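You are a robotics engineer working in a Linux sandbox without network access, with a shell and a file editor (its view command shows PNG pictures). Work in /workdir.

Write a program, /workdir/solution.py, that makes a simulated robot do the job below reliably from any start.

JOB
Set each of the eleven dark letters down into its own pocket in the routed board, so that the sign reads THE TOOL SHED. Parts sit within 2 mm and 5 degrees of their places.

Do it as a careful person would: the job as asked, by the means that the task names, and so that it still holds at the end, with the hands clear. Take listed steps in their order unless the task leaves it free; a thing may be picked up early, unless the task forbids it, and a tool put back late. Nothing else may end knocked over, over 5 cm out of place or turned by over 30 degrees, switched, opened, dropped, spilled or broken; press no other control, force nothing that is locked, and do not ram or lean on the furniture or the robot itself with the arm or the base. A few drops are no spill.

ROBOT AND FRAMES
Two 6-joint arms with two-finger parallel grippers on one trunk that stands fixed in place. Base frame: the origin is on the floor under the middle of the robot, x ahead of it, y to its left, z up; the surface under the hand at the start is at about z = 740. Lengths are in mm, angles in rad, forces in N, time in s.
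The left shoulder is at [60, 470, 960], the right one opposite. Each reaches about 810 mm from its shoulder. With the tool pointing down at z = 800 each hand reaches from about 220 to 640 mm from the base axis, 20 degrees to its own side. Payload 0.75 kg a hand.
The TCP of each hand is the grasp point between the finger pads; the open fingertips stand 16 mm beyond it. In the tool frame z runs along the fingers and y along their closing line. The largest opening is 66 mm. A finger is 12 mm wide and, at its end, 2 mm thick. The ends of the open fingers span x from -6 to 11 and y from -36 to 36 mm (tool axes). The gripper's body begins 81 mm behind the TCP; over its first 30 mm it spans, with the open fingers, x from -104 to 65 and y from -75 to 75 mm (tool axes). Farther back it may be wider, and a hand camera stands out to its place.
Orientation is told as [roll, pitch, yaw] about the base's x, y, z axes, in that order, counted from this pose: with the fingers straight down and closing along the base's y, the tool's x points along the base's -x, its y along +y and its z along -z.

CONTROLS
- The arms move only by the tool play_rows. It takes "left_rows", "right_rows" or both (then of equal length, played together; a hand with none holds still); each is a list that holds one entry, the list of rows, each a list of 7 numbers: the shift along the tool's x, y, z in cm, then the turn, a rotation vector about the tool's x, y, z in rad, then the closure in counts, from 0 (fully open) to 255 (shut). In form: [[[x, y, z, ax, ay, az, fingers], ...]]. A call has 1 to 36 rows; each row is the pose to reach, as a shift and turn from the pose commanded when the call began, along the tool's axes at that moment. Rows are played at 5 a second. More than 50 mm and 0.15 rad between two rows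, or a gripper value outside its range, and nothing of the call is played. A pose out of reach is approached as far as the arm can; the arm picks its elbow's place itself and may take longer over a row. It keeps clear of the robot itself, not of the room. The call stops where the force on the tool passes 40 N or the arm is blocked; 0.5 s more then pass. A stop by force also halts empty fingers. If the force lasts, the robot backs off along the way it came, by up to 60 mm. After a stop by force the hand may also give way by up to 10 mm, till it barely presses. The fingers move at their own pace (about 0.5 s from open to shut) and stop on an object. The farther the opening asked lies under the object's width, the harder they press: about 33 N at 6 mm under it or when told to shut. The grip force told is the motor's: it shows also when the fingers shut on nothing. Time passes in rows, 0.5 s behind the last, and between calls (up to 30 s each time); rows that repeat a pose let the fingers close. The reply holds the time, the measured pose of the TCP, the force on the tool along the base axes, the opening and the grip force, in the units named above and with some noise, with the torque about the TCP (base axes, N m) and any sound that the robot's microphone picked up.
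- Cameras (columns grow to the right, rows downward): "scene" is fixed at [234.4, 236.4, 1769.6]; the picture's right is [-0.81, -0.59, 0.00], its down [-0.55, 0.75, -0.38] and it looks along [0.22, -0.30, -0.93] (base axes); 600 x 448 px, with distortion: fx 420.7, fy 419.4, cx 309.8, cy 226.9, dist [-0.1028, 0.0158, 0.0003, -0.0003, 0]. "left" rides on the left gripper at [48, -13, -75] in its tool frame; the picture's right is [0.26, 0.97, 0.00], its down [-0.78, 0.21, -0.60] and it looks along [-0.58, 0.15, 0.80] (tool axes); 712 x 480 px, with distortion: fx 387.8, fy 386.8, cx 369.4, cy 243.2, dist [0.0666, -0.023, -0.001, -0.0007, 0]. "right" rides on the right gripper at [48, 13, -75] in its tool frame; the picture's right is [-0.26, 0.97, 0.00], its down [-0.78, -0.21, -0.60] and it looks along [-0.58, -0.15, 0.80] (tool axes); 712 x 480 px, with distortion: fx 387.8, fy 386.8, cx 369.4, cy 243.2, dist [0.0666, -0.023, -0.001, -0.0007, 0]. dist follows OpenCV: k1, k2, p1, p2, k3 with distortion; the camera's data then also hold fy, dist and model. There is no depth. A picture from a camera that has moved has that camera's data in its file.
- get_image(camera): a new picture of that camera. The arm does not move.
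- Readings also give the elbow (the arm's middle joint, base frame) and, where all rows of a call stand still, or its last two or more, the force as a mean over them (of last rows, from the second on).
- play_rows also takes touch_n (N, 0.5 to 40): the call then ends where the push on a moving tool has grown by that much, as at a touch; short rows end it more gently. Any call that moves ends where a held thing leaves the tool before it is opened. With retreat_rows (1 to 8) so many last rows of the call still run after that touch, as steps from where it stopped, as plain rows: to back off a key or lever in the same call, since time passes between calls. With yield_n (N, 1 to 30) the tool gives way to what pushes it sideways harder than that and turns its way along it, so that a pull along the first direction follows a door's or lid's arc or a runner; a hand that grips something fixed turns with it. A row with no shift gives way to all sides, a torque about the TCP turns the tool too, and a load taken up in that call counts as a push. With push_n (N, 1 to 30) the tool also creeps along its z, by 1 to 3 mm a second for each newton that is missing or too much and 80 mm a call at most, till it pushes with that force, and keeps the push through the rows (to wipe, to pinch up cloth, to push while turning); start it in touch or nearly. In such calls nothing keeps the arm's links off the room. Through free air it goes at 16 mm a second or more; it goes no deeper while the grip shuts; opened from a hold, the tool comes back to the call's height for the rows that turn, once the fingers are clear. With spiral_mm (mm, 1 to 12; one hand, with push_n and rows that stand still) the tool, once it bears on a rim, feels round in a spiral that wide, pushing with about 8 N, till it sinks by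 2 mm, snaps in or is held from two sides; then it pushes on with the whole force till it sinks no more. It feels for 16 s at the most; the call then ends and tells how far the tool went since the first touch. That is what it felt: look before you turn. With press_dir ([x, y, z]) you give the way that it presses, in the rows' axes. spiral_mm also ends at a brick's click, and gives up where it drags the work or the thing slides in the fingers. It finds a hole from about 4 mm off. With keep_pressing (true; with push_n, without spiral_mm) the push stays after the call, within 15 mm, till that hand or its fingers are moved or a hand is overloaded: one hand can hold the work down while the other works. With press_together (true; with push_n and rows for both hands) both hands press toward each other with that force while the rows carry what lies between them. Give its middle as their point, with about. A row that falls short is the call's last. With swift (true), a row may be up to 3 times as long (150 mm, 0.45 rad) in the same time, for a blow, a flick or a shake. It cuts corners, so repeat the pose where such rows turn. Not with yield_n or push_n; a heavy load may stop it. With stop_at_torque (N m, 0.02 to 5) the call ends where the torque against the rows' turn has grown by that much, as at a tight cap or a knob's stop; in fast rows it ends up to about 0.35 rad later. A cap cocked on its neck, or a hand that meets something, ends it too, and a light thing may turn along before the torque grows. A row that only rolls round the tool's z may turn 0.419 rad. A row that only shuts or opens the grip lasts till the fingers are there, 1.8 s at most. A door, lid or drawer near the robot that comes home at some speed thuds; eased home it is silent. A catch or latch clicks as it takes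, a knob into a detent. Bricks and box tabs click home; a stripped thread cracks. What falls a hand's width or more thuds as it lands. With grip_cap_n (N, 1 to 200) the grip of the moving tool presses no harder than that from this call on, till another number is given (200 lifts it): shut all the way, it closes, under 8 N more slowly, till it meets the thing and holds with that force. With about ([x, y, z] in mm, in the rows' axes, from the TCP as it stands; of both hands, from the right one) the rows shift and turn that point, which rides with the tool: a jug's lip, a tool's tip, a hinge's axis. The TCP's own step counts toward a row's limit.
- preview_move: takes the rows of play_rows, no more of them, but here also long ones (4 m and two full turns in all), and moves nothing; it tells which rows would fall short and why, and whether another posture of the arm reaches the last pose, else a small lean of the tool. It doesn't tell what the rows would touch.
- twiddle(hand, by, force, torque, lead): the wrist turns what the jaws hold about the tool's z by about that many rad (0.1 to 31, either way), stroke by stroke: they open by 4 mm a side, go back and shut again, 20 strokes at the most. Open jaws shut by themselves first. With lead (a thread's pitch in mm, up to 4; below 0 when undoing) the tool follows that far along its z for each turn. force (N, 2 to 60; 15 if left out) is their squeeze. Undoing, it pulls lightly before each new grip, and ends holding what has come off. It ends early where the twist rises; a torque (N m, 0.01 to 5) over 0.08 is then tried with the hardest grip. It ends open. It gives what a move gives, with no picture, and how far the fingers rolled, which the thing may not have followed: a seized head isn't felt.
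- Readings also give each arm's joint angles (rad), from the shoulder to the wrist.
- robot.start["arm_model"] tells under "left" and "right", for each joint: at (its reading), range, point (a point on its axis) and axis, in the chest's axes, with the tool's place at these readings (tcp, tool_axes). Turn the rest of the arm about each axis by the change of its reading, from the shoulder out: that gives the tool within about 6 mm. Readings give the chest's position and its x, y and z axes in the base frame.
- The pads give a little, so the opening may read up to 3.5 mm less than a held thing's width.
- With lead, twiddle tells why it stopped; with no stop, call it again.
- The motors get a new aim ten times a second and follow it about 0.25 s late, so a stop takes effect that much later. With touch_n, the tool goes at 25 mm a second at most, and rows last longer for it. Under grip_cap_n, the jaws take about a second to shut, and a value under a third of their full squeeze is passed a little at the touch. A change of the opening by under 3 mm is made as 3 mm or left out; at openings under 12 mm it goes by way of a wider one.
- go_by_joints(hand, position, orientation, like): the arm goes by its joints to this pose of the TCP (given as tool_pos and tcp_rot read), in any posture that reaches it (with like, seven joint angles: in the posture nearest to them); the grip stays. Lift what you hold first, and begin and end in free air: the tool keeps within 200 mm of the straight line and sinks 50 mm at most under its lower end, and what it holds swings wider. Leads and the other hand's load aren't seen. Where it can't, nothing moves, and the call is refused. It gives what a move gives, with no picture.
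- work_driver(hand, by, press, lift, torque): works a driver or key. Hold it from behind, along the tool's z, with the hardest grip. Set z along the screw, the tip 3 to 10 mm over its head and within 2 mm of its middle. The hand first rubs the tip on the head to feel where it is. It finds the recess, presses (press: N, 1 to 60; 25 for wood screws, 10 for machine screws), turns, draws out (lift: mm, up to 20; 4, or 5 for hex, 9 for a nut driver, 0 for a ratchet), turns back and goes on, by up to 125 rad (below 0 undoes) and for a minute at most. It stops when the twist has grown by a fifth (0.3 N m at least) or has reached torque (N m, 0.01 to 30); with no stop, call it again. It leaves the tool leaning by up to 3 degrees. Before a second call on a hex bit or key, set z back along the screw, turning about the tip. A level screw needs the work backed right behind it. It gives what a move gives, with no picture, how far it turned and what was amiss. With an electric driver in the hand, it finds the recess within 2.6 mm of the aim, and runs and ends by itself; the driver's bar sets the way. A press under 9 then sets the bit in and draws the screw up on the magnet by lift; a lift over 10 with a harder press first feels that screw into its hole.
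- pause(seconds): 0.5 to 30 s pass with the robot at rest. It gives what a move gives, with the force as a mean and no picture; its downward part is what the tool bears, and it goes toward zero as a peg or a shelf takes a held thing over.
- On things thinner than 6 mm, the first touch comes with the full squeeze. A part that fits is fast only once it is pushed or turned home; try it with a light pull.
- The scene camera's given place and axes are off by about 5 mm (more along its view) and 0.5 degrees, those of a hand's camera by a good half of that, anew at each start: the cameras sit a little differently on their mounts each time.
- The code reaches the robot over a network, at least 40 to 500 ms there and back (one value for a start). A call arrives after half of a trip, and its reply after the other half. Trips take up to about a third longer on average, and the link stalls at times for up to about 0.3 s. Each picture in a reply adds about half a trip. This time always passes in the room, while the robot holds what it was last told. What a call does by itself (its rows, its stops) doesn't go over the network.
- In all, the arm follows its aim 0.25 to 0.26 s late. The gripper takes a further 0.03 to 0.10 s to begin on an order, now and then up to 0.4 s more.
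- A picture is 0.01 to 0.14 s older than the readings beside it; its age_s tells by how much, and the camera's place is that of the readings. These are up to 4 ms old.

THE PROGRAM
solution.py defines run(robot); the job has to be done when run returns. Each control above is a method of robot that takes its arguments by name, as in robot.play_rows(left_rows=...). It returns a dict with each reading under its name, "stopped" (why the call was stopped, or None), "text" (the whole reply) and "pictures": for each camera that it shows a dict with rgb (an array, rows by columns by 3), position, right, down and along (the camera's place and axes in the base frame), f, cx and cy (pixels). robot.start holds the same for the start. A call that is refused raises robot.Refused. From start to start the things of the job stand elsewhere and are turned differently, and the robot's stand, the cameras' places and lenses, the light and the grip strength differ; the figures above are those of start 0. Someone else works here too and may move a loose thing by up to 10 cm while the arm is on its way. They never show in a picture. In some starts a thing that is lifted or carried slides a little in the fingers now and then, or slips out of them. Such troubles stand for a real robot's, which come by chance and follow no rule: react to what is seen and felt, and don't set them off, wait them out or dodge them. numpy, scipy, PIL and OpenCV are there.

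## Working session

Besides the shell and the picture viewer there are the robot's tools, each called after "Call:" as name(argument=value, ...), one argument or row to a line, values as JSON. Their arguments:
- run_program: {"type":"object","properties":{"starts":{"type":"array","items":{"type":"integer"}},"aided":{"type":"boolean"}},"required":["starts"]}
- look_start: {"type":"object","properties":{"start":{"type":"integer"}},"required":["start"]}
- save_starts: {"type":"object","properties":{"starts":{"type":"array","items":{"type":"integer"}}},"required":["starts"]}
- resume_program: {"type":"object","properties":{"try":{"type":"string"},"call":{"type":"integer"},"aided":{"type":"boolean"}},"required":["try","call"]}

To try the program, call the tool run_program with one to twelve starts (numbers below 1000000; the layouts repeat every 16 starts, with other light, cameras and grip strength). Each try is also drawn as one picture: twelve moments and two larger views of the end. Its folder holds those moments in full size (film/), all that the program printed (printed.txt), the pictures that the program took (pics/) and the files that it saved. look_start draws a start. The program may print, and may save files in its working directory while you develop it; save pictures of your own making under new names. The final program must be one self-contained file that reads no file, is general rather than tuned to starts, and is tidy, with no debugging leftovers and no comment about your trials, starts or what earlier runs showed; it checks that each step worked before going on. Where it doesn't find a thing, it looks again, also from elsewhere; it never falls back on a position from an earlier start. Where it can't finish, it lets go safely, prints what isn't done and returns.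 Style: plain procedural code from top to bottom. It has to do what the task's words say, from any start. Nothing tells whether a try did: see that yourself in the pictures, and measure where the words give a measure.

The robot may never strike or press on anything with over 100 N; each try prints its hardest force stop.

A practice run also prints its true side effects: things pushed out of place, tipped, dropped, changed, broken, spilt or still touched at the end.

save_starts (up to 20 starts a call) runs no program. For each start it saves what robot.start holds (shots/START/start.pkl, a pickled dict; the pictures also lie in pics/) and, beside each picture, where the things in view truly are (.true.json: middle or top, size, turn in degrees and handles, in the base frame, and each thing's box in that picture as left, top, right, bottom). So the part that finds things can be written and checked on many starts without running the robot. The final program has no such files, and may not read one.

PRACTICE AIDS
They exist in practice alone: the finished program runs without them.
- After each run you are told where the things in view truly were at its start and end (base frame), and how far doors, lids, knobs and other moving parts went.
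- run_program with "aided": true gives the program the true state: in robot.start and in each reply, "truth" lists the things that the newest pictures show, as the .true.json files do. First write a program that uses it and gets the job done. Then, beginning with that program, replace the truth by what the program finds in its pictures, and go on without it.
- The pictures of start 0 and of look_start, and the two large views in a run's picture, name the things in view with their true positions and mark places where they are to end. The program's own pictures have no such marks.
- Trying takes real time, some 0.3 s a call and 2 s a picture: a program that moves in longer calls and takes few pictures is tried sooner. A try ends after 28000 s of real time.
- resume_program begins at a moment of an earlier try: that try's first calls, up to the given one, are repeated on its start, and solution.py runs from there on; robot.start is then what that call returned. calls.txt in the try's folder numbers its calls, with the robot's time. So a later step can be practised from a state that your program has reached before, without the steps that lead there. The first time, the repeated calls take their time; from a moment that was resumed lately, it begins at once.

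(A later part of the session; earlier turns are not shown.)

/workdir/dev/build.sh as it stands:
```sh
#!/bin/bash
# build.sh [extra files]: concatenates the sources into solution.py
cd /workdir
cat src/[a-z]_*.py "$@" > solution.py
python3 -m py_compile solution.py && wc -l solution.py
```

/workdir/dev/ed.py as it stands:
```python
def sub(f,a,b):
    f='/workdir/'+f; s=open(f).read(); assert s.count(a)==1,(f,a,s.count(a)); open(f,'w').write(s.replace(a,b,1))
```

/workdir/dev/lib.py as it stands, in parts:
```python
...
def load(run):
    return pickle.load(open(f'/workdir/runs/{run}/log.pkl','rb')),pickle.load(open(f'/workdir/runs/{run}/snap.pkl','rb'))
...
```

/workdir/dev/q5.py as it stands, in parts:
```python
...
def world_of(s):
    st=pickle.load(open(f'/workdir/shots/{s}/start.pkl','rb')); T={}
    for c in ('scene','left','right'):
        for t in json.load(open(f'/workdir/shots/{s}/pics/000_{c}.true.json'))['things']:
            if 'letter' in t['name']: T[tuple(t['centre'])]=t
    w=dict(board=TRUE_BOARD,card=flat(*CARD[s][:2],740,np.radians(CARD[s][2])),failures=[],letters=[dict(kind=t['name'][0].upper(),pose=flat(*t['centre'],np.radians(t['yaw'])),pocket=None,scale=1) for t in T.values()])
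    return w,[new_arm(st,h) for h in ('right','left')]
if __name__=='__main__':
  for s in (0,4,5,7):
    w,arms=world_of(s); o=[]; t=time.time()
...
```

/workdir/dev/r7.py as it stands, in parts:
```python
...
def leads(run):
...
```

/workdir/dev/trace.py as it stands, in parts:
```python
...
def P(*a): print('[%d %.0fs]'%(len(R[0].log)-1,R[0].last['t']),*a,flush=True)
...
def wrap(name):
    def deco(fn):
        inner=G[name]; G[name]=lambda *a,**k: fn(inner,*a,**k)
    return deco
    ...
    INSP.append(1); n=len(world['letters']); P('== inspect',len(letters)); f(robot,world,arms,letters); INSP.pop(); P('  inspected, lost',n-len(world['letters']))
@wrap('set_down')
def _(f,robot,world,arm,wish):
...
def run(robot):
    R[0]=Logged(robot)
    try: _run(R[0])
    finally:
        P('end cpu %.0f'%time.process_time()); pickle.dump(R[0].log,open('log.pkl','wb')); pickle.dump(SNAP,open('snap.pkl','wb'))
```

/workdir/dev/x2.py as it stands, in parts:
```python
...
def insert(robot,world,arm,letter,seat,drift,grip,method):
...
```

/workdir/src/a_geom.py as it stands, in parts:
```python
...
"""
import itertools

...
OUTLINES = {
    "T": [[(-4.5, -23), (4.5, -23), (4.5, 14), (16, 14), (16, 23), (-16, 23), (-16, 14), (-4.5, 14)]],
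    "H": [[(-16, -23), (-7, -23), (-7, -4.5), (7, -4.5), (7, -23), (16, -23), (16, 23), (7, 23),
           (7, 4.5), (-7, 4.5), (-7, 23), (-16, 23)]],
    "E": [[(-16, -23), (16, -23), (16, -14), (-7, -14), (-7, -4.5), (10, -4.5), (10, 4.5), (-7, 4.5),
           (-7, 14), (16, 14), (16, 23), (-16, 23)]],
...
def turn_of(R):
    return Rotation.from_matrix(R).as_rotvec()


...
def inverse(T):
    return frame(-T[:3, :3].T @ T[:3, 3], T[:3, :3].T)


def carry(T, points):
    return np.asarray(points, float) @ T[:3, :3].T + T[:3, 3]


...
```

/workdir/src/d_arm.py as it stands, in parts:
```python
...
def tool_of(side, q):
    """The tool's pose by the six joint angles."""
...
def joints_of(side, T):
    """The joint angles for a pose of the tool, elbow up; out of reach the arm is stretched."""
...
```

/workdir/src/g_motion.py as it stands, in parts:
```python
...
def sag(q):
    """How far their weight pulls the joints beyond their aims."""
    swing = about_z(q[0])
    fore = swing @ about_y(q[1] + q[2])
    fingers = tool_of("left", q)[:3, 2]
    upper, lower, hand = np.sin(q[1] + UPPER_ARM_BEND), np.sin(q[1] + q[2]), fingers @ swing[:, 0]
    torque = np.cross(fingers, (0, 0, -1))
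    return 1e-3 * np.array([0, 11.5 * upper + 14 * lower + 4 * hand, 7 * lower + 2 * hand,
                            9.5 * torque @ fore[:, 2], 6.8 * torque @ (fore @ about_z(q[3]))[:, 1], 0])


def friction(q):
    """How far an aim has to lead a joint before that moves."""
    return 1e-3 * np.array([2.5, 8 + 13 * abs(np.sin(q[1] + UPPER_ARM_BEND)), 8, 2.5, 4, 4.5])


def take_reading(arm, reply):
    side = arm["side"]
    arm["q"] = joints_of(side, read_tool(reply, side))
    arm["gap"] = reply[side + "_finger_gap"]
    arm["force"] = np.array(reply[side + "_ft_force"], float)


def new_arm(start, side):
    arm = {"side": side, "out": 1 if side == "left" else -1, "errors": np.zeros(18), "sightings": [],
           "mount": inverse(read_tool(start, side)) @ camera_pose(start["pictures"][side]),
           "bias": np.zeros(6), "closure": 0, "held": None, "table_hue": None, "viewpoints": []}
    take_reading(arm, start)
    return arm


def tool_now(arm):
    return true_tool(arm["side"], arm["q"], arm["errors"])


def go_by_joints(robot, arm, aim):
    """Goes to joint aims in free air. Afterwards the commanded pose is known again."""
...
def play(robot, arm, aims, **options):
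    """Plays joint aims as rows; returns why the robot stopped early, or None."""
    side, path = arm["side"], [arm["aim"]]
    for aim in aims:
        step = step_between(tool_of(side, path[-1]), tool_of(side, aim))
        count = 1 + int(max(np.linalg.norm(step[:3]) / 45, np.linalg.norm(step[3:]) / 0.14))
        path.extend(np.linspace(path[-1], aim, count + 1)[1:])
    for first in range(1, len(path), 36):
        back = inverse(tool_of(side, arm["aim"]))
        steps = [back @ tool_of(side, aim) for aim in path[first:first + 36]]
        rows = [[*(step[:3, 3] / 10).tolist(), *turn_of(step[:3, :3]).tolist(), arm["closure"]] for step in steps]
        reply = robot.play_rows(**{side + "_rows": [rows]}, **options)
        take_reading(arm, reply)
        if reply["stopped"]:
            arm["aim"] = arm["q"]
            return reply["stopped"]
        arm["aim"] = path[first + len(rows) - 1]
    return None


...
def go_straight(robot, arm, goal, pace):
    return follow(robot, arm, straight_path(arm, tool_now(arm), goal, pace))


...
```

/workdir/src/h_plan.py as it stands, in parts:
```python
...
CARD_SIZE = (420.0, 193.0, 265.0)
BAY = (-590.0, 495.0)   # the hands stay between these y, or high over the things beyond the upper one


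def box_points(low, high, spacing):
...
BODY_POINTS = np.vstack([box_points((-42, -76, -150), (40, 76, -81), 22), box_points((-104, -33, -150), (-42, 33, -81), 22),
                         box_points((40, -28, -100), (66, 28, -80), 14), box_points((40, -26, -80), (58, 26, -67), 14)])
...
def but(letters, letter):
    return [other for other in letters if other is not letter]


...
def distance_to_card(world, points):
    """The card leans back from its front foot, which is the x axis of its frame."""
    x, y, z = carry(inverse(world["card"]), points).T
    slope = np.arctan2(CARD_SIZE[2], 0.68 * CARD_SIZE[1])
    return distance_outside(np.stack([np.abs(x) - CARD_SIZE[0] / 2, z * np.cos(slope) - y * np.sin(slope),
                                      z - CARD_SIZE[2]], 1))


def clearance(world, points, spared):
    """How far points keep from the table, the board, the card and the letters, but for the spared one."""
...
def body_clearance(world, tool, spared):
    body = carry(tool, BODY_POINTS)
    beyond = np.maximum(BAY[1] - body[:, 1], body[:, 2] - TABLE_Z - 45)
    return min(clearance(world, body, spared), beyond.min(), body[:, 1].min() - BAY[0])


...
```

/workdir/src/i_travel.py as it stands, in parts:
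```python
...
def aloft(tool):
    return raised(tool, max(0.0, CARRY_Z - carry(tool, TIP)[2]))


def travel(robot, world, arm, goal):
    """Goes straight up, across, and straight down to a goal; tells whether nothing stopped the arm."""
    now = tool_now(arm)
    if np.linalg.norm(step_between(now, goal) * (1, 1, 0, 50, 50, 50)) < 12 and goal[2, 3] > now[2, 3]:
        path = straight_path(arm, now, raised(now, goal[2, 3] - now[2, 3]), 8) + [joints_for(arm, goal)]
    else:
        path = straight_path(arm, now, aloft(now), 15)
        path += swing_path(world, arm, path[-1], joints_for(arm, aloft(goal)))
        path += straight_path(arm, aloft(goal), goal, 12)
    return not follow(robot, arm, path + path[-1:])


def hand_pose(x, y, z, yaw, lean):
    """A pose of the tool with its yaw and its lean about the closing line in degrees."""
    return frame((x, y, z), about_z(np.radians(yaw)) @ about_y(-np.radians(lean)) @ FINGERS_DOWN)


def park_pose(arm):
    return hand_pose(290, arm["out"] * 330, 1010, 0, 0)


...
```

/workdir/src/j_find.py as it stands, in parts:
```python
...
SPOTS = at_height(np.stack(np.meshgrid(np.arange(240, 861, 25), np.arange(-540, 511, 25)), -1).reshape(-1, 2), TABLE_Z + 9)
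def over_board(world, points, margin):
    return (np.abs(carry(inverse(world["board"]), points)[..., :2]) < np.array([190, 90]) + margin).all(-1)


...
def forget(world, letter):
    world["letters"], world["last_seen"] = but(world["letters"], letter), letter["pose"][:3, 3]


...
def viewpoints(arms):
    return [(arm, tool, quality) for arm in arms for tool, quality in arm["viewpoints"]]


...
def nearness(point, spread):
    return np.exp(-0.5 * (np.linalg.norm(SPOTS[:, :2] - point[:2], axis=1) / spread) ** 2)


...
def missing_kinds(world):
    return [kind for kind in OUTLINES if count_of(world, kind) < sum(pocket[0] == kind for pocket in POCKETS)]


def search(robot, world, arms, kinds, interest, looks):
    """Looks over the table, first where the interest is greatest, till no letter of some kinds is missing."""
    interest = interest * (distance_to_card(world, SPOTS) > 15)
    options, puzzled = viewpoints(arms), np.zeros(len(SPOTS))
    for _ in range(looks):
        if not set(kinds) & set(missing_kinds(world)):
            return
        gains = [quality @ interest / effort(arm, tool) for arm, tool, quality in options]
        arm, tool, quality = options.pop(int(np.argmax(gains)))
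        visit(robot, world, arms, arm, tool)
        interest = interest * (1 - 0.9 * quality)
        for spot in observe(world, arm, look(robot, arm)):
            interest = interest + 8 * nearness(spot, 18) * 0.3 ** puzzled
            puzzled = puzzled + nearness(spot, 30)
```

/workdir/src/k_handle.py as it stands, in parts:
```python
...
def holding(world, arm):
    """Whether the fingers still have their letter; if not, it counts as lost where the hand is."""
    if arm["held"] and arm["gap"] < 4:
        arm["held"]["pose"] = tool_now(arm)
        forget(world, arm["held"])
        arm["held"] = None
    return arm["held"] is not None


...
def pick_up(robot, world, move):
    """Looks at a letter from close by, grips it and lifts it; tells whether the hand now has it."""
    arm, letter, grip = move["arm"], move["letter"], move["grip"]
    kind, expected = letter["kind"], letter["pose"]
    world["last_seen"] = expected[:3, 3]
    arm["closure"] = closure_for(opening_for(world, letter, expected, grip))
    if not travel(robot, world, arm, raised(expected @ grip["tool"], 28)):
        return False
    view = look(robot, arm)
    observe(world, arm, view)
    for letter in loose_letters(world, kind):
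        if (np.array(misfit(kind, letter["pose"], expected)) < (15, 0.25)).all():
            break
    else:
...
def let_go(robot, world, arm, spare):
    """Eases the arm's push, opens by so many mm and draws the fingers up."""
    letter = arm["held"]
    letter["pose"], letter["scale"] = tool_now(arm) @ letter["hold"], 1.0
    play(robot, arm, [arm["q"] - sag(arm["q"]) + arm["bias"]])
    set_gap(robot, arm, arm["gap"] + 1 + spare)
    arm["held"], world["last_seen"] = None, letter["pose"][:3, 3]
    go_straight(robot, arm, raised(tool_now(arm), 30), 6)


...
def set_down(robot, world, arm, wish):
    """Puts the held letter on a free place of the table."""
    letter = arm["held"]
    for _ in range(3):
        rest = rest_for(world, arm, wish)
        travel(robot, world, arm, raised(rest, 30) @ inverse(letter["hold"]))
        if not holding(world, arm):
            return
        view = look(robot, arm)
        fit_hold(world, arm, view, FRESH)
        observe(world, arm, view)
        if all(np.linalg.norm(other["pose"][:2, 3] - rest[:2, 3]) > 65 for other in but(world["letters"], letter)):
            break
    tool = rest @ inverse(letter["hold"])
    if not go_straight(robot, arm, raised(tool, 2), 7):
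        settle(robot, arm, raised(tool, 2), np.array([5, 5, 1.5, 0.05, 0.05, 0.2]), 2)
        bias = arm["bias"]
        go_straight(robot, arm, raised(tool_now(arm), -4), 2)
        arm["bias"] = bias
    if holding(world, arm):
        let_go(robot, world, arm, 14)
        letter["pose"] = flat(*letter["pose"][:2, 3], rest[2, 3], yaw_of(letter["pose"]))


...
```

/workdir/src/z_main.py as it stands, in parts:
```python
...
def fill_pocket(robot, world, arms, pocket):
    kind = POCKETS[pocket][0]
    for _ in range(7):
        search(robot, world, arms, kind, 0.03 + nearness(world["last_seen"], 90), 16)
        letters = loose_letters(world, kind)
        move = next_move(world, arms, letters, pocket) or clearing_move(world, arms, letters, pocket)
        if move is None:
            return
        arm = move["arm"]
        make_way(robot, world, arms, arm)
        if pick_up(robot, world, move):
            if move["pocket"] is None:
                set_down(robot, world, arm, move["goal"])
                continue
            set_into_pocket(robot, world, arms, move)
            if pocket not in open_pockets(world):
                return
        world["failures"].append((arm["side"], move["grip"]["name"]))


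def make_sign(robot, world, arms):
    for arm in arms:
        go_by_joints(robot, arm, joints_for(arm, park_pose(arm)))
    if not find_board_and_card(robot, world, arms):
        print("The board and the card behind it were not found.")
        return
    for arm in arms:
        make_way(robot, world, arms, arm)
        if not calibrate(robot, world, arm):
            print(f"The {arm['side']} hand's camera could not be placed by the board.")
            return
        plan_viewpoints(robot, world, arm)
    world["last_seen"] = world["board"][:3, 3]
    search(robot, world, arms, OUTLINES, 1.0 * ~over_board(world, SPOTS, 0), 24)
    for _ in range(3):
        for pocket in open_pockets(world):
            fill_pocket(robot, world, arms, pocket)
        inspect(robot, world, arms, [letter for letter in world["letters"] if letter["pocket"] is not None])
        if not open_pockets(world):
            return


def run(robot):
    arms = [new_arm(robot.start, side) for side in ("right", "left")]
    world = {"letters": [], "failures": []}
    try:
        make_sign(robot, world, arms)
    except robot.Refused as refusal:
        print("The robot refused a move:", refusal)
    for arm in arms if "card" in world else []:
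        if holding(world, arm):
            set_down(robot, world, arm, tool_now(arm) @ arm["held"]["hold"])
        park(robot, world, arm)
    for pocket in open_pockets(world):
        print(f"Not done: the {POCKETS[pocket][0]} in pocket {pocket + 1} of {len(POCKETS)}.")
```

Call:
resume_program(
  try="014_start3",
  call=228,
  aided=true,
)

```text
start 3: the program ran to its end; ended at 396 s after 24 calls; force stops 0; side effects: none; picture: runs/015_start3/film.png
truly, at the start (base frame, mm): t-shaped letter middle [530.0, -295.0, 749.0], turned -87.0 degrees; h-shaped letter middle [371.0, 287.0, 749.0], turned -110.0 degrees; e-shaped letter middle [374.0, -278.0, 749.0], turned -24.0 degrees; t-shaped letter middle [490.0, 376.0, 749.0], turned 147.0 degrees; o-shaped letter middle [625.0, 288.0, 749.0], turned -59.0 degrees; o-shaped letter middle [625.0, -261.0, 749.0], turned -99.0 degrees; l-shaped letter middle [452.0, 293.0, 749.0], turned 104.0 degrees; s-shaped letter middle [463.0, -264.0, 749.0], turned -81.0 degrees; h-shaped letter middle [655.0, -327.0, 749.0], turned -12.0 degrees; e-shaped letter middle [554.0, 269.0, 749.0], turned -106.0 degrees; d-shaped letter middle [696.0, -240.0, 749.0], turned -159.0 degrees; routed sign board middle [495.0, 0.0, 749.0], turned -90.0 degrees
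truly, at the end (base frame, mm): t-shaped letter middle [530.0, -295.0, 749.0], turned -87.0 degrees; h-shaped letter middle [532.0, 98.0, 761.0], turned 90.0 degrees; e-shaped letter middle [337.0, 3.0, 749.0], turned -89.0 degrees; t-shaped letter middle [532.0, 142.0, 761.0], turned -91.0 degrees; o-shaped letter middle [625.0, 288.0, 749.0], turned -59.0 degrees; o-shaped letter middle [625.0, -261.0, 749.0], turned -99.0 degrees; l-shaped letter middle [526.0, 349.0, 749.0], turned 110.0 degrees; s-shaped letter middle [463.0, -264.0, 749.0], turned -81.0 degrees; h-shaped letter middle [655.0, -327.0, 749.0], turned -12.0 degrees; e-shaped letter middle [531.0, 54.0, 761.0], turned -90.0 degrees; d-shaped letter middle [696.0, -240.0, 749.0], turned -159.0 degrees; routed sign board middle [495.0, -1.0, 749.0], turned -90.0 degrees
all short: row 9, 10, 11 (row 9: the arm would meet the robot's body; short by 12.0 mm and 0.0 rad; no clear posture reaches the last pose from here)
0 0 200 | left hand would fall short: row 9, 10, 11 (row 9: the arm would meet the robot's body; short by 13.0 mm and 0.0 rad; no clear posture reaches the last pose from here)
0 20 10 | left hand would fall short: row 7, 8, 9, 10, 11 (row 7: the arm would meet the robot's body; short by 8.0 mm and 0.0 rad; no clear posture reaches the last pose from here)
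0 20 200 | left hand would fall short: row 7, 8, 9, 10, 11 (row 7: the arm would meet the robot's body; short by 8.0 mm and 0.0 rad; no clear posture reaches the last pose from here)
0 -20 10 | left hand would fall short: row 1, 11 (row 1: joint 2 at its end (1 is at the shoulder); short by 4.0 mm and 0.017 rad; no clear posture reaches the last pose from here)
0 -20 200 | left hand would fall short: row 11 (row 11: the arm would meet the robot's body; short by 10.0 mm and 0.0 rad; no clear posture reaches the last pose from here)
90 0 10 | left hand would fall short: row 9, 10, 11 (row 9: the arm would meet the robot's body; short by 11.0 mm and 0.0 rad; no clear posture reaches the last pose from here)
90 0 200 | left hand would fall short: row 9, 10, 11 (row 9: the arm would meet the robot's body; short by 11.0 mm and 0.0 rad; no clear posture reaches the last pose from here)
-90 0 10 | left hand would fall short: row 9, 10, 11 (row 9: the arm would meet the robot's body; short by 11.0 mm and 0.0 rad; no clear posture reaches the last pose from here)
-90 0 200 | left hand would fall short: row 9, 10, 11 (row 9: the arm would meet the robot's body; short by 11.0 mm and 0.0 rad; no clear posture reaches the last pose from here)
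90 20 10 | left hand would fall short: row 1, 2, 8, 9, 10, 11 (row 1: joint 2 at its end (1 is at the shoulder); short by 18.0 mm and 0.175 rad; no clear posture reaches the last pose from here)
90 20 200 | left hand would fall short: row 8, 9, 10, 11 (row 8: the arm would meet the robot's body; short by 13.0 mm and 0.0 rad; no clear posture reaches the last pose from here)
-90 20 10 | left hand would fall short: row 8, 9, 10, 11 (row 8: the arm would meet the robot's body; short by 13.0 mm and 0.0 rad; no clear posture reaches the last pose from here)
-90 20 200 | left hand would fall short: row 8, 9, 10, 11 (row 8: the arm would meet the robot's body; short by 13.0 mm and 0.0 rad; no clear posture reaches the last pose from here)
```

```bash
cd /workdir && cut -c1-200 runs/015_start3/printed.txt | head -12
```

```text
left hand would fall short: row 1 (row 1: the arm would meet the robot's body; short by 3.0 mm and 0.0 rad; no clear posture reaches the last pose from here; it does with the tool turned by [-0.175, 0
180 20 10 | left hand would fall short: row 1, 2, 3, 4, 5, 6, 7, 8, 9, 10, 11 (row 1: joint 6 at its end (1 is at the shoulder); short by 48.0 mm and 0.977 rad; no clear posture reaches the last pose 
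180 20 200 | left hand would fall short: row 1, 2, 3, 4, 5, 6, 7, 8, 9, 10, 11 (row 1: joint 6 at its end (1 is at the shoulder); short by 46.0 mm and 0.733 rad; no clear posture reaches the last pose
180 0 10 | left hand would fall short: row 1, 2, 3, 4, 5, 6, 7, 8, 9, 10, 11 (row 1: joint 6 at its end (1 is at the shoulder); short by 50.0 mm and 1.047 rad; no clear posture reaches the last pose f
180 0 200 | left hand would fall short: row 1, 2, 3, 4, 5, 6, 7, 8, 9, 10, 11 (row 1: joint 6 at its end (1 is at the shoulder); short by 53.0 mm and 0.855 rad; no clear posture reaches the last pose 
180 -20 10 | left hand would fall short: row 1, 2, 3, 4, 5, 6, 7, 8, 9, 10, 11 (row 1: joint 6 at its end (1 is at the shoulder); short by 56.0 mm and 1.187 rad; no clear posture reaches the last pose
180 -20 200 | left hand would fall short: row 1, 2, 3, 4, 5, 6, 7, 8, 9, 10, 11 (row 1: joint 6 at its end (1 is at the shoulder); short by 66.0 mm and 1.047 rad; no clear posture reaches the last pos
0 0 10 | left hand would fall short: row 9, 10, 11 (row 9: the arm would meet the robot's body; short by 12.0 mm and 0.0 rad; no clear posture reaches the last pose from here)
0 0 200 | left hand would fall short: row 9, 10, 11 (row 9: the arm would meet the robot's body; short by 13.0 mm and 0.0 rad; no clear posture reaches the last pose from here)
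0 20 10 | left hand would fall short: row 7, 8, 9, 10, 11 (row 7: the arm would meet the robot's body; short by 8.0 mm and 0.0 rad; no clear posture reaches the last pose from here)
0 20 200 | left hand would fall short: row 7, 8, 9, 10, 11 (row 7: the arm would meet the robot's body; short by 8.0 mm and 0.0 rad; no clear posture reaches the last pose from here)
0 -20 10 | left hand would fall short: row 1, 11 (row 1: joint 2 at its end (1 is at the shoulder); short by 4.0 mm and 0.017 rad; no clear posture reaches the last pose from here)
```

```bash
cd /workdir && cat > dev/x4.py <<'EOF'

import pickle,re
def run(robot):
  for side in ('left','right'):
    arm=new_arm(dict(robot.start,pictures={side:robot.get_image(camera=side)['pictures'][side]},**{k:v for k,v in robot.pause(seconds=0.5).items() if k.startswith(side)}),side); o=arm['out']
    go_by_joints(robot,arm,joints_of(side,hand_pose(380,o*200,930,0,0)))
    A=tool_of(side,arm['aim'])
    for yaw,lean in ((-170,-20),(-170,-40),(-170,10),(0,0),(0,40),(0,-28),(60,0),(-90,0),(-90,20),(-90,-30),(-135,-20),(-45,30))[:12 if side=='left' else 3]:
        line=[]
        for y,z in ((-60,766),(100,766),(330,766),(100,880),(210,1010),(330,1010)):
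            q0=joints_of(side,hand_pose(400,o*y,z,o*yaw,lean)); xs=list(range(380,99,-20))
            Ts=[tool_of(side,q) for q in np.linspace(arm['aim'],q0,11)[1:]]+[hand_pose(x,o*y,z,o*yaw,lean) for x in xs]
            rows=[[*(D[:3,3]/10),*turn_of(D[:3,:3]),0] for D in (inverse(A)@T for T in Ts)]
            try: t=robot.preview_move(**{side+'_rows':[np.array(rows).tolist()]})['text']
            except robot.Refused as e: t='REFUSED '+str(e)
            m=re.search(r'\(row (\d+): ([^;]*); short by ([\d.]+)',t)
            if not m: line.append('free' if 'REF' not in t else 'ref')
            elif 'body' in m[2] and int(m[1])>10:
                T=Ts[int(m[1])-1].copy(); T[0,3]+=float(m[3]); line.append('%.0f/%.0f'%(T[0,3],carry(T,BODY_POINTS)[:,0].min()))
            else: line.append('r%s:%s'%(m[1],m[2][:8]))
        print(side,yaw,lean,line)
    go_by_joints(robot,arm,joints_of(side,park_pose(arm)))
EOF
dev/build.sh dev/x4.py
```

```text
1649 solution.py
```

Call:
resume_program(
  try="014_start3",
  call=228,
  aided=true,
)

```text
start 3: the program ran to its end; ended at 407 s after 98 calls; force stops 0; side effects: none; picture: runs/016_start3/film.png
truly, at the start (base frame, mm): t-shaped letter middle [530.0, -295.0, 749.0], turned -87.0 degrees; h-shaped letter middle [371.0, 287.0, 749.0], turned -110.0 degrees; e-shaped letter middle [374.0, -278.0, 749.0], turned -24.0 degrees; t-shaped letter middle [490.0, 376.0, 749.0], turned 147.0 degrees; o-shaped letter middle [625.0, 288.0, 749.0], turned -59.0 degrees; o-shaped letter middle [625.0, -261.0, 749.0], turned -99.0 degrees; l-shaped letter middle [452.0, 293.0, 749.0], turned 104.0 degrees; s-shaped letter middle [463.0, -264.0, 749.0], turned -81.0 degrees; h-shaped letter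 middle [655.0, -327.0, 749.0], turned -12.0 degrees; e-shaped letter middle [554.0, 269.0, 749.0], turned -106.0 degrees; d-shaped letter middle [696.0, -240.0, 749.0], turned -159.0 degrees; routed sign board middle [495.0, 0.0, 749.0], turned -90.0 degrees
truly, at the end (base frame, mm): t-shaped letter middle [530.0, -295.0, 749.0], turned -87.0 degrees; h-shaped letter middle [532.0, 98.0, 761.0], turned 90.0 degrees; e-shaped letter middle [337.0, 3.0, 749.0], turned -89.0 degrees; t-shaped letter middle [532.0, 142.0, 761.0], turned -91.0 degrees; o-shaped letter middle [625.0, 288.0, 749.0], turned -59.0 degrees; o-shaped letter middle [625.0, -261.0, 749.0], turned -99.0 degrees; l-shaped letter middle [526.0, 349.0, 749.0], turned 110.0 degrees; s-shaped letter middle [463.0, -264.0, 749.0], turned -81.0 degrees; h-shaped letter middle [655.0, -327.0, 749.0], turned -12.0 degrees; e-shaped letter middle [531.0, 54.0, 761.0], turned -90.0 degrees; d-shaped letter middle [696.0, -240.0, 749.0], turned -159.0 degrees; radio module middle [463.0, 537.0, 758.0], turned -90.0 degrees; motor driver middle [463.0, 582.0, 760.0], turned -90.0 degrees; motor driver middle [517.0, 537.0, 760.0], turned -90.0 degrees; motor driver middle [517.0, 582.0, 760.0], turned -90.0 degrees; motor driver middle [463.0, 627.0, 760.0], turned -90.0 degrees
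left -170 -20 ['r10:joint 2 ', '324/172', '324/172', 'free', 'free', 'free']
left -170 -40 ['341/162', '341/162', '342/163', 'free', 'free', 'free']
left -170 10 ['r10:joint 2 ', '205/112', '204/111', 'free', 'free', 'free']
left 0 0 ['r10:joint 2 ', '218/152', '218/152', 'free', 'free', 'free']
left 0 40 ['281/154', '281/154', 'r16:joint 6 ', 'free', 'free', 'free']
left 0 -28 ['r9:joint 2 ', '189/168', '189/168', 'free', 'free', 'free']
left 60 0 ['r10:joint 2 ', '236/150', '236/150', 'free', 'free', 'free']
left -90 0 ['r10:joint 2 ', '231/155', '231/155', 'free', 'free', 'free']
left -90 20 ['253/177', '253/177', '253/177', 'free', 'free', 'free']
left -90 -30 ['r9:joint 2 ', '254/178', '254/178', 'free', 'free', 'free']
left -135 -20 ['r9:joint 2 ', '291/162', '291/162', 'free', 'free', 'free']
left -45 30 ['271/140', '271/140', '272/141', 'free', 'free', 'free']
right -170 -20 ['r10:joint 2 ', '324/172', '324/172', 'free', 'free', 'free']
right -170 -40 ['341/162', '341/162', '342/163', 'free', 'free', 'free']
right -170 10 ['r10:joint 2 ', '206/113', '205/112', 'free', 'free', 'free']
```

```bash
cd /workdir/dev && cat > r9.py <<'EOF'
from r7 import *
for run,lim in (('014_start3',228),('014_start4',470)):
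    L,S=load(run)
    for s in ('left','right'):
        B=np.array([a['bias'] for t,i,(w,a) in S if a['side']==s and i<lim])*1000
        print(run,s,len(B),np.abs(B).max(0),B.std(0),B.mean(0))
# lead statistics of long moves: residual against the model
X=[]
for run,lim in (('014_start3',228),('014_start4',470)):
    O=leads(run)
    for s in O:
        for i,q,a,path,f,gap,gf,q0,t in O[s]:
            if i<lim and len(path)>4: X.append((q,a,path,q0,gf,s,run))
print(len(X))
for j in range(6):
    R=[]
    for q,a,path,q0,gf,s,run in X:
        d=path[-1][j]-path[max(0,len(path)-5)][j]
        if abs(d)>0.02 and (np.diff(path[-5:,j])*np.sign(d)>=-1e-4).all(): R.append((np.sign(d),(a-q+sag(q))[j]*1000,friction(q)[j]*1000))
    R=np.array(R)
    for sg in (-1,1):
        r=R[R[:,0]==sg]; print(j,sg,len(r),'lead',np.percentile(r[:,1],[5,25,50,75,95]),'model %.1f'%(sg*np.median(r[:,2])),'resid sd %.1f'%np.std(r[:,1]-sg*r[:,2]))
EOF
python3 r9.py
```

```text
014_start3 left 33 [ 1.29 11.29  4.37  1.85  3.09  2.11] [0.58 3.56 1.78 0.77 1.42 1.09] [ 0.08 -4.34  0.04 -0.08 -0.44 -0.13]
014_start3 right 19 [1.59 9.68 5.92 1.54 3.95 2.34] [0.55 3.32 2.59 0.52 1.71 0.86] [ 0.46 -3.64  0.7  -0.46 -0.28  0.95]
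014_start4 left 38 [2.33 6.57 5.63 2.75 4.   2.92] [0.98 2.98 2.06 1.08 1.72 1.34] [-0.45 -2.08 -0.87  0.3   0.36 -0.28]
014_start4 right 66 [1.85 8.69 6.5  5.44 5.87 6.  ] [0.66 2.48 2.31 1.37 1.98 1.92] [-0.28 -3.64  0.69  0.09 -1.2  -0.22]
284
0 -1 56 lead [-5.89 -3.69 -2.95 -2.01 -0.72] model -2.5 resid sd 1.5
0 1 56 lead [-1.13  0.91  2.56  3.71  6.26] model 2.5 resid sd 2.4
1 -1 101 lead [-31.28 -26.55 -23.33 -12.95  -9.33] model -16.7 resid sd 3.7
1 1 146 lead [11.82 14.56 16.61 18.73 23.33] model 19.1 resid sd 3.7
2 -1 82 lead [-20.55 -10.94  -6.38  -2.09   4.7 ] model -8.0 resid sd 7.0
2 1 87 lead [ 2.08  5.73  7.9  11.13 15.69] model 8.0 resid sd 4.4
3 -1 82 lead [-9.02 -4.11 -2.19 -0.52  0.64] model -2.5 resid sd 3.7
3 1 69 lead [-0.67  0.83  1.68  3.31  6.2 ] model 2.5 resid sd 2.2
4 -1 118 lead [-11.99  -7.56  -4.33  -1.04   3.39] model -4.0 resid sd 4.6
4 1 105 lead [-5.43 -0.69  2.37  4.96 10.89] model 4.0 resid sd 4.9
5 -1 99 lead [-9.87 -5.98 -3.73 -1.2   1.33] model -4.5 resid sd 3.3
5 1 94 lead [-1.68  0.82  3.46  6.28 12.43] model 4.5 resid sd 4.7
```

```bash
cd /workdir && python3 - <<'EOF'
import sys,re; sys.path.insert(0,'dev')
from ed import sub
sub('src/h_plan.py','''BAY = (-590.0, 495.0)   # the hands stay between these y, or high over the things beyond the upper one
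''','''BAY = (-590.0, 495.0)   # the hands stay between these y, or high over the things beyond the upper one
STAND = (178.0, 930.0)  # the robot's own stand reaches to this x and z
''')
sub('src/h_plan.py','''    return min(clearance(world, body, spared), beyond.min(), body[:, 1].min() - BAY[0])''','''    from_stand = (body[:, ::2] - STAND).max(1)
    return min(clearance(world, body, spared), beyond.min(), from_stand.min(), body[:, 1].min() - BAY[0])''')
sub('src/g_motion.py','11.5 * upper + 14 * lower + 4 * hand','13.5 * upper + 16 * lower + 4 * hand')
sub('src/g_motion.py','''    take_reading(arm, reply)
    arm["aim"] = aim
''','''    take_reading(arm, reply)
    arm.update(aim=aim, bias=np.zeros(6), astray=bool(reply["stopped"]))
''')
sub('src/g_motion.py','''            arm["aim"] = arm["q"]
''','''            arm.update(aim=arm["q"], astray=True)
''')
sub('src/g_motion.py','''"bias": np.zeros(6), "closure": 0,''','''"closure": 0,''')
sub('src/i_travel.py','''    now = tool_now(arm)
    if np''','''    if arm["astray"] or np.abs(arm["bias"]).max() > 0.015:
        go_straight(robot, arm, aloft(tool_now(arm)), 10)
        with contextlib.suppress(robot.Refused):
            go_by_joints(robot, arm, arm["q"] - sag(arm["q"]))
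    now = tool_now(arm)
    if np''')
sub('src/a_geom.py','import itertools','import contextlib\nimport itertools')
sub('src/j_find.py','''    world["letters"], world["last_seen"] = but(world["letters"], letter), letter["pose"][:3, 3]
''','''    world["letters"] = but(world["letters"], letter)
    world["lost_at"].append(letter["pose"][:3, 3])
''')
sub('src/j_find.py','''def search(robot, world, arms, kinds, interest, looks):
    """Looks over the table, first where the interest is greatest, till no letter of some kinds is missing."""
    interest = interest * (distance_to_card(world, SPOTS) > 15)
''','''def search(robot, world, arms, looks):
    """Looks over the table, first where letters were lost, till none is missing."""
    interest = 0.03 * (1 - 0.9 * over_board(world, SPOTS, 0)) + sum(nearness(place, 70) for place in world["lost_at"])
    interest = interest * (distance_to_card(world, SPOTS) > 15)
''')
sub('src/j_find.py','''        if not set(kinds) & set(missing_kinds(world)):
            return
''','''        if not missing_kinds(world):
            break
''')
sub('src/j_find.py','''            interest = interest + 8 * nearness(spot, 18) * 0.3 ** puzzled
            puzzled = puzzled + nearness(spot, 30)
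''','''            interest = interest + 8 * keenest * nearness(spot, 18) * 0.3 ** puzzled
            puzzled = puzzled + nearness(spot, 30)
    world["lost_at"] = []
''')
sub('src/j_find.py','''    options, puzzled = viewpoints(arms), np.zeros(len(SPOTS))
''','''    options, puzzled, keenest = viewpoints(arms), np.zeros(len(SPOTS)), interest.max()
''')
sub('src/k_handle.py','''    world["last_seen"] = expected[:3, 3]
''','')
sub('src/k_handle.py','''    arm["held"], world["last_seen"] = None, letter["pose"][:3, 3]
''','''    arm["held"] = None
''')
sub('src/z_main.py','''        search(robot, world, arms, kind, 0.03 + nearness(world["last_seen"], 90), 16)
''','''        if world["lost_at"]:
            search(robot, world, arms, 16)
''')
sub('src/z_main.py','''    world["last_seen"] = world["board"][:3, 3]
    search(robot, world, arms, OUTLINES, 1.0 * ~over_board(world, SPOTS, 0), 24)
    for _ in range(3):
''','''    for _ in range(3):
        search(robot, world, arms, 24)
''')
sub('src/z_main.py','''"failures": []}''','''"failures": [], "lost_at": []}''')
s=open('dev/trace.py').read()
s=s.replace("@wrap('set_down')","""@wrap('go_by_joints')
def _(f,robot,arm,aim):
    if 'bias' in arm: P('  RESYNC',arm['side'],arm['bias']*1000)
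    f(robot,arm,aim)
@wrap('set_down')""")
s=s.replace("P('end cpu %.0f'%time.process_time()); pickle","P('end cpu %.0f'%time.process_time()); print('\\n'*3000); pickle")
open('dev/trace.py','w').write(s)
EOF
sed -i "s/failures=\[\],/failures=[],lost_at=[],/" dev/q5.py; dev/build.sh dev/trace.py; cd dev; sed -i 's/for s in (0,4,5,7)/for s in range(16)/' q5.py; timeout 500 python3 q5.py
```

```text
1754 solution.py
0 Tl1.5/-8 Hl1.6/-12 El2.5/-20 Tr4.9/-32 Or3.7/28 Ol*1.5/-16 Or1.7/-16 Ll*1.8/-12 Lr2.2/-12 Sr3.5/-32 Hr2.7/-24 Er1.8/-12 Dr4.9/-36 4s
1 Tl1.6/-8 Hl1.7/-12 El2.7/-20 Tr3.9/-32 Or2.7/-24 Ol*1.9/-20 Or1.8/-16 Ll*1.8/-12 Lr2.2/-12 Sr3.7/-32 Hr2.6/-24 Er1.8/-12 Dr2.5/16 4s
2 Tl1.5/-8 Hl1.6/-12 El2.5/-20 Tr3.6/-32 Or2.2/-20 Ol*1.8/16 Or1.7/-16 Ll*1.8/-12 Lr2.2/-12 Sr3.4/-32 Hr2.7/-20 Er1.7/-16 Dr4.1/-36 3s
3 Tl1.6/-8 Hl1.6/-12 El2.5/-20 Tr3.7/-32 Or2.4/-20 Ol*1.5/-16 Or1.8/-16 Ll*1.9/-8 Lr2.2/-12 Sr3.5/-32 Hr2.8/-20 Er1.8/-16 Dr4.1/36 4s
4 Tl2.0/-8 Hl1.8/-12 El2.5/-20 Tr3.7/-32 Ol*1.6/-16 Or2.2/-20 Or*10.3/44 Or1.7/-12 Ll*1.8/-8 Lr2.2/-12 Sr3.4/-32 Hr2.7/-24 Er1.8/-12 Dr3.7/32 4s
5 Tl2.3/-0 Hl1.7/-12 El2.5/-20 Tr3.7/-32 Ol*2.3/-28 Or2.3/-20 Or*10.5/48 Or1.7/-12 Ll*1.8/-12 Lr2.2/-12 Sr3.9/-32 Hr2.6/-24 Er1.8/-16 Dr2.5/-24 4s
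6 Tl4.2/-8 Hl1.7/-12 El2.4/-20 Tr3.9/-32 Or3.1/-28 Ol*1.7/-20 Or1.7/-16 Ll*1.8/-12 Lr2.2/-12 Sr3.8/-32 Hr2.7/-24 Er1.8/-12 Dr2.3/12 4s
7 Tl1.7/-4 Hl1.6/-12 El2.5/-24 Tr3.9/-32 Ol*1.7/-12 Or2.3/-20 Or7.1/40 Ll*1.9/-8 Lr2.2/-12 Sr3.4/-32 Hr2.8/-24 Er1.8/-12 Dr2.9/24 4s
8 Tl1.5/-8 Hl1.7/-12 El2.6/-20 Tr3.7/-32 Or2.9/-28 Ol*1.8/-16 Or1.7/-16 Ll*2.0/-12 Lr2.2/-12 Sr3.5/-32 Hr2.8/-20 Er1.8/-16 Dr2.8/20 4s
9 Tl1.5/-8 Hl1.7/-12 El2.5/-20 Tr4.1/-32 Or2.8/20 Ol*1.9/-20 Or1.8/-16 Ll*1.8/-12 Lr2.2/-12 Sr3.4/-32 Hr2.8/-20 Er1.8/-12 Dr4.2/32 4s
10 Tl1.9/-4 Hl1.6/-12 El2.5/-20 Tr3.8/-32 Or2.8/20 Ol*1.7/-16 Or1.7/-16 Ll*1.8/-8 Lr2.2/-12 Sr3.5/-32 Hr2.6/-24 Er1.8/-12 Dr2.9/24 4s
11 Tl1.5/-8 Hl1.6/-12 El2.6/-20 Tr4.1/-32 Or2.8/20 Ol*1.7/12 Or1.7/-16 Ll*1.9/-8 Lr2.2/-12 Sr3.5/-32 Hr2.6/-24 Er1.8/-16 Dr2.4/16 4s
12 Tl1.6/-4 Hl1.6/-12 El2.5/-20 Tr3.9/-32 Or4.3/-32 Ol*1.9/16 Or1.7/-16 Ll*1.8/-12 Lr2.2/-12 Sr3.5/-32 Hr2.5/-24 Er1.8/-16 Dr2.3/-20 4s
13 Tl1.8/-4 Hl1.6/-12 El2.6/-20 Tr4.2/-32 Or2.8/24 Ol*1.6/-16 Or1.7/-16 Ll*1.8/-8 Lr2.2/-12 Sr3.5/-32 Hr2.6/-24 Er1.8/-12 Dr5.0/-40 4s
14 Tl1.8/-4 Hl1.6/-12 El2.7/-20 Tr3.8/-32 Or2.6/-24 Ol*1.7/-16 Or1.8/-16 Ll*1.9/-8 Lr2.5/-16 Sr3.9/-32 Hr2.7/-24 Er1.8/-12 Dr3.8/28 4s
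15 Tl1.8/-4 Hl1.7/-12 El2.5/-20 Tr3.7/-32 Or2.2/-20 Ol*1.8/-20 Or1.8/-16 Ll*1.8/-12 Lr2.2/-12 Sr3.4/-32 Hr2.6/-24 Er1.8/-12 Dr2.2/-20 4s
```

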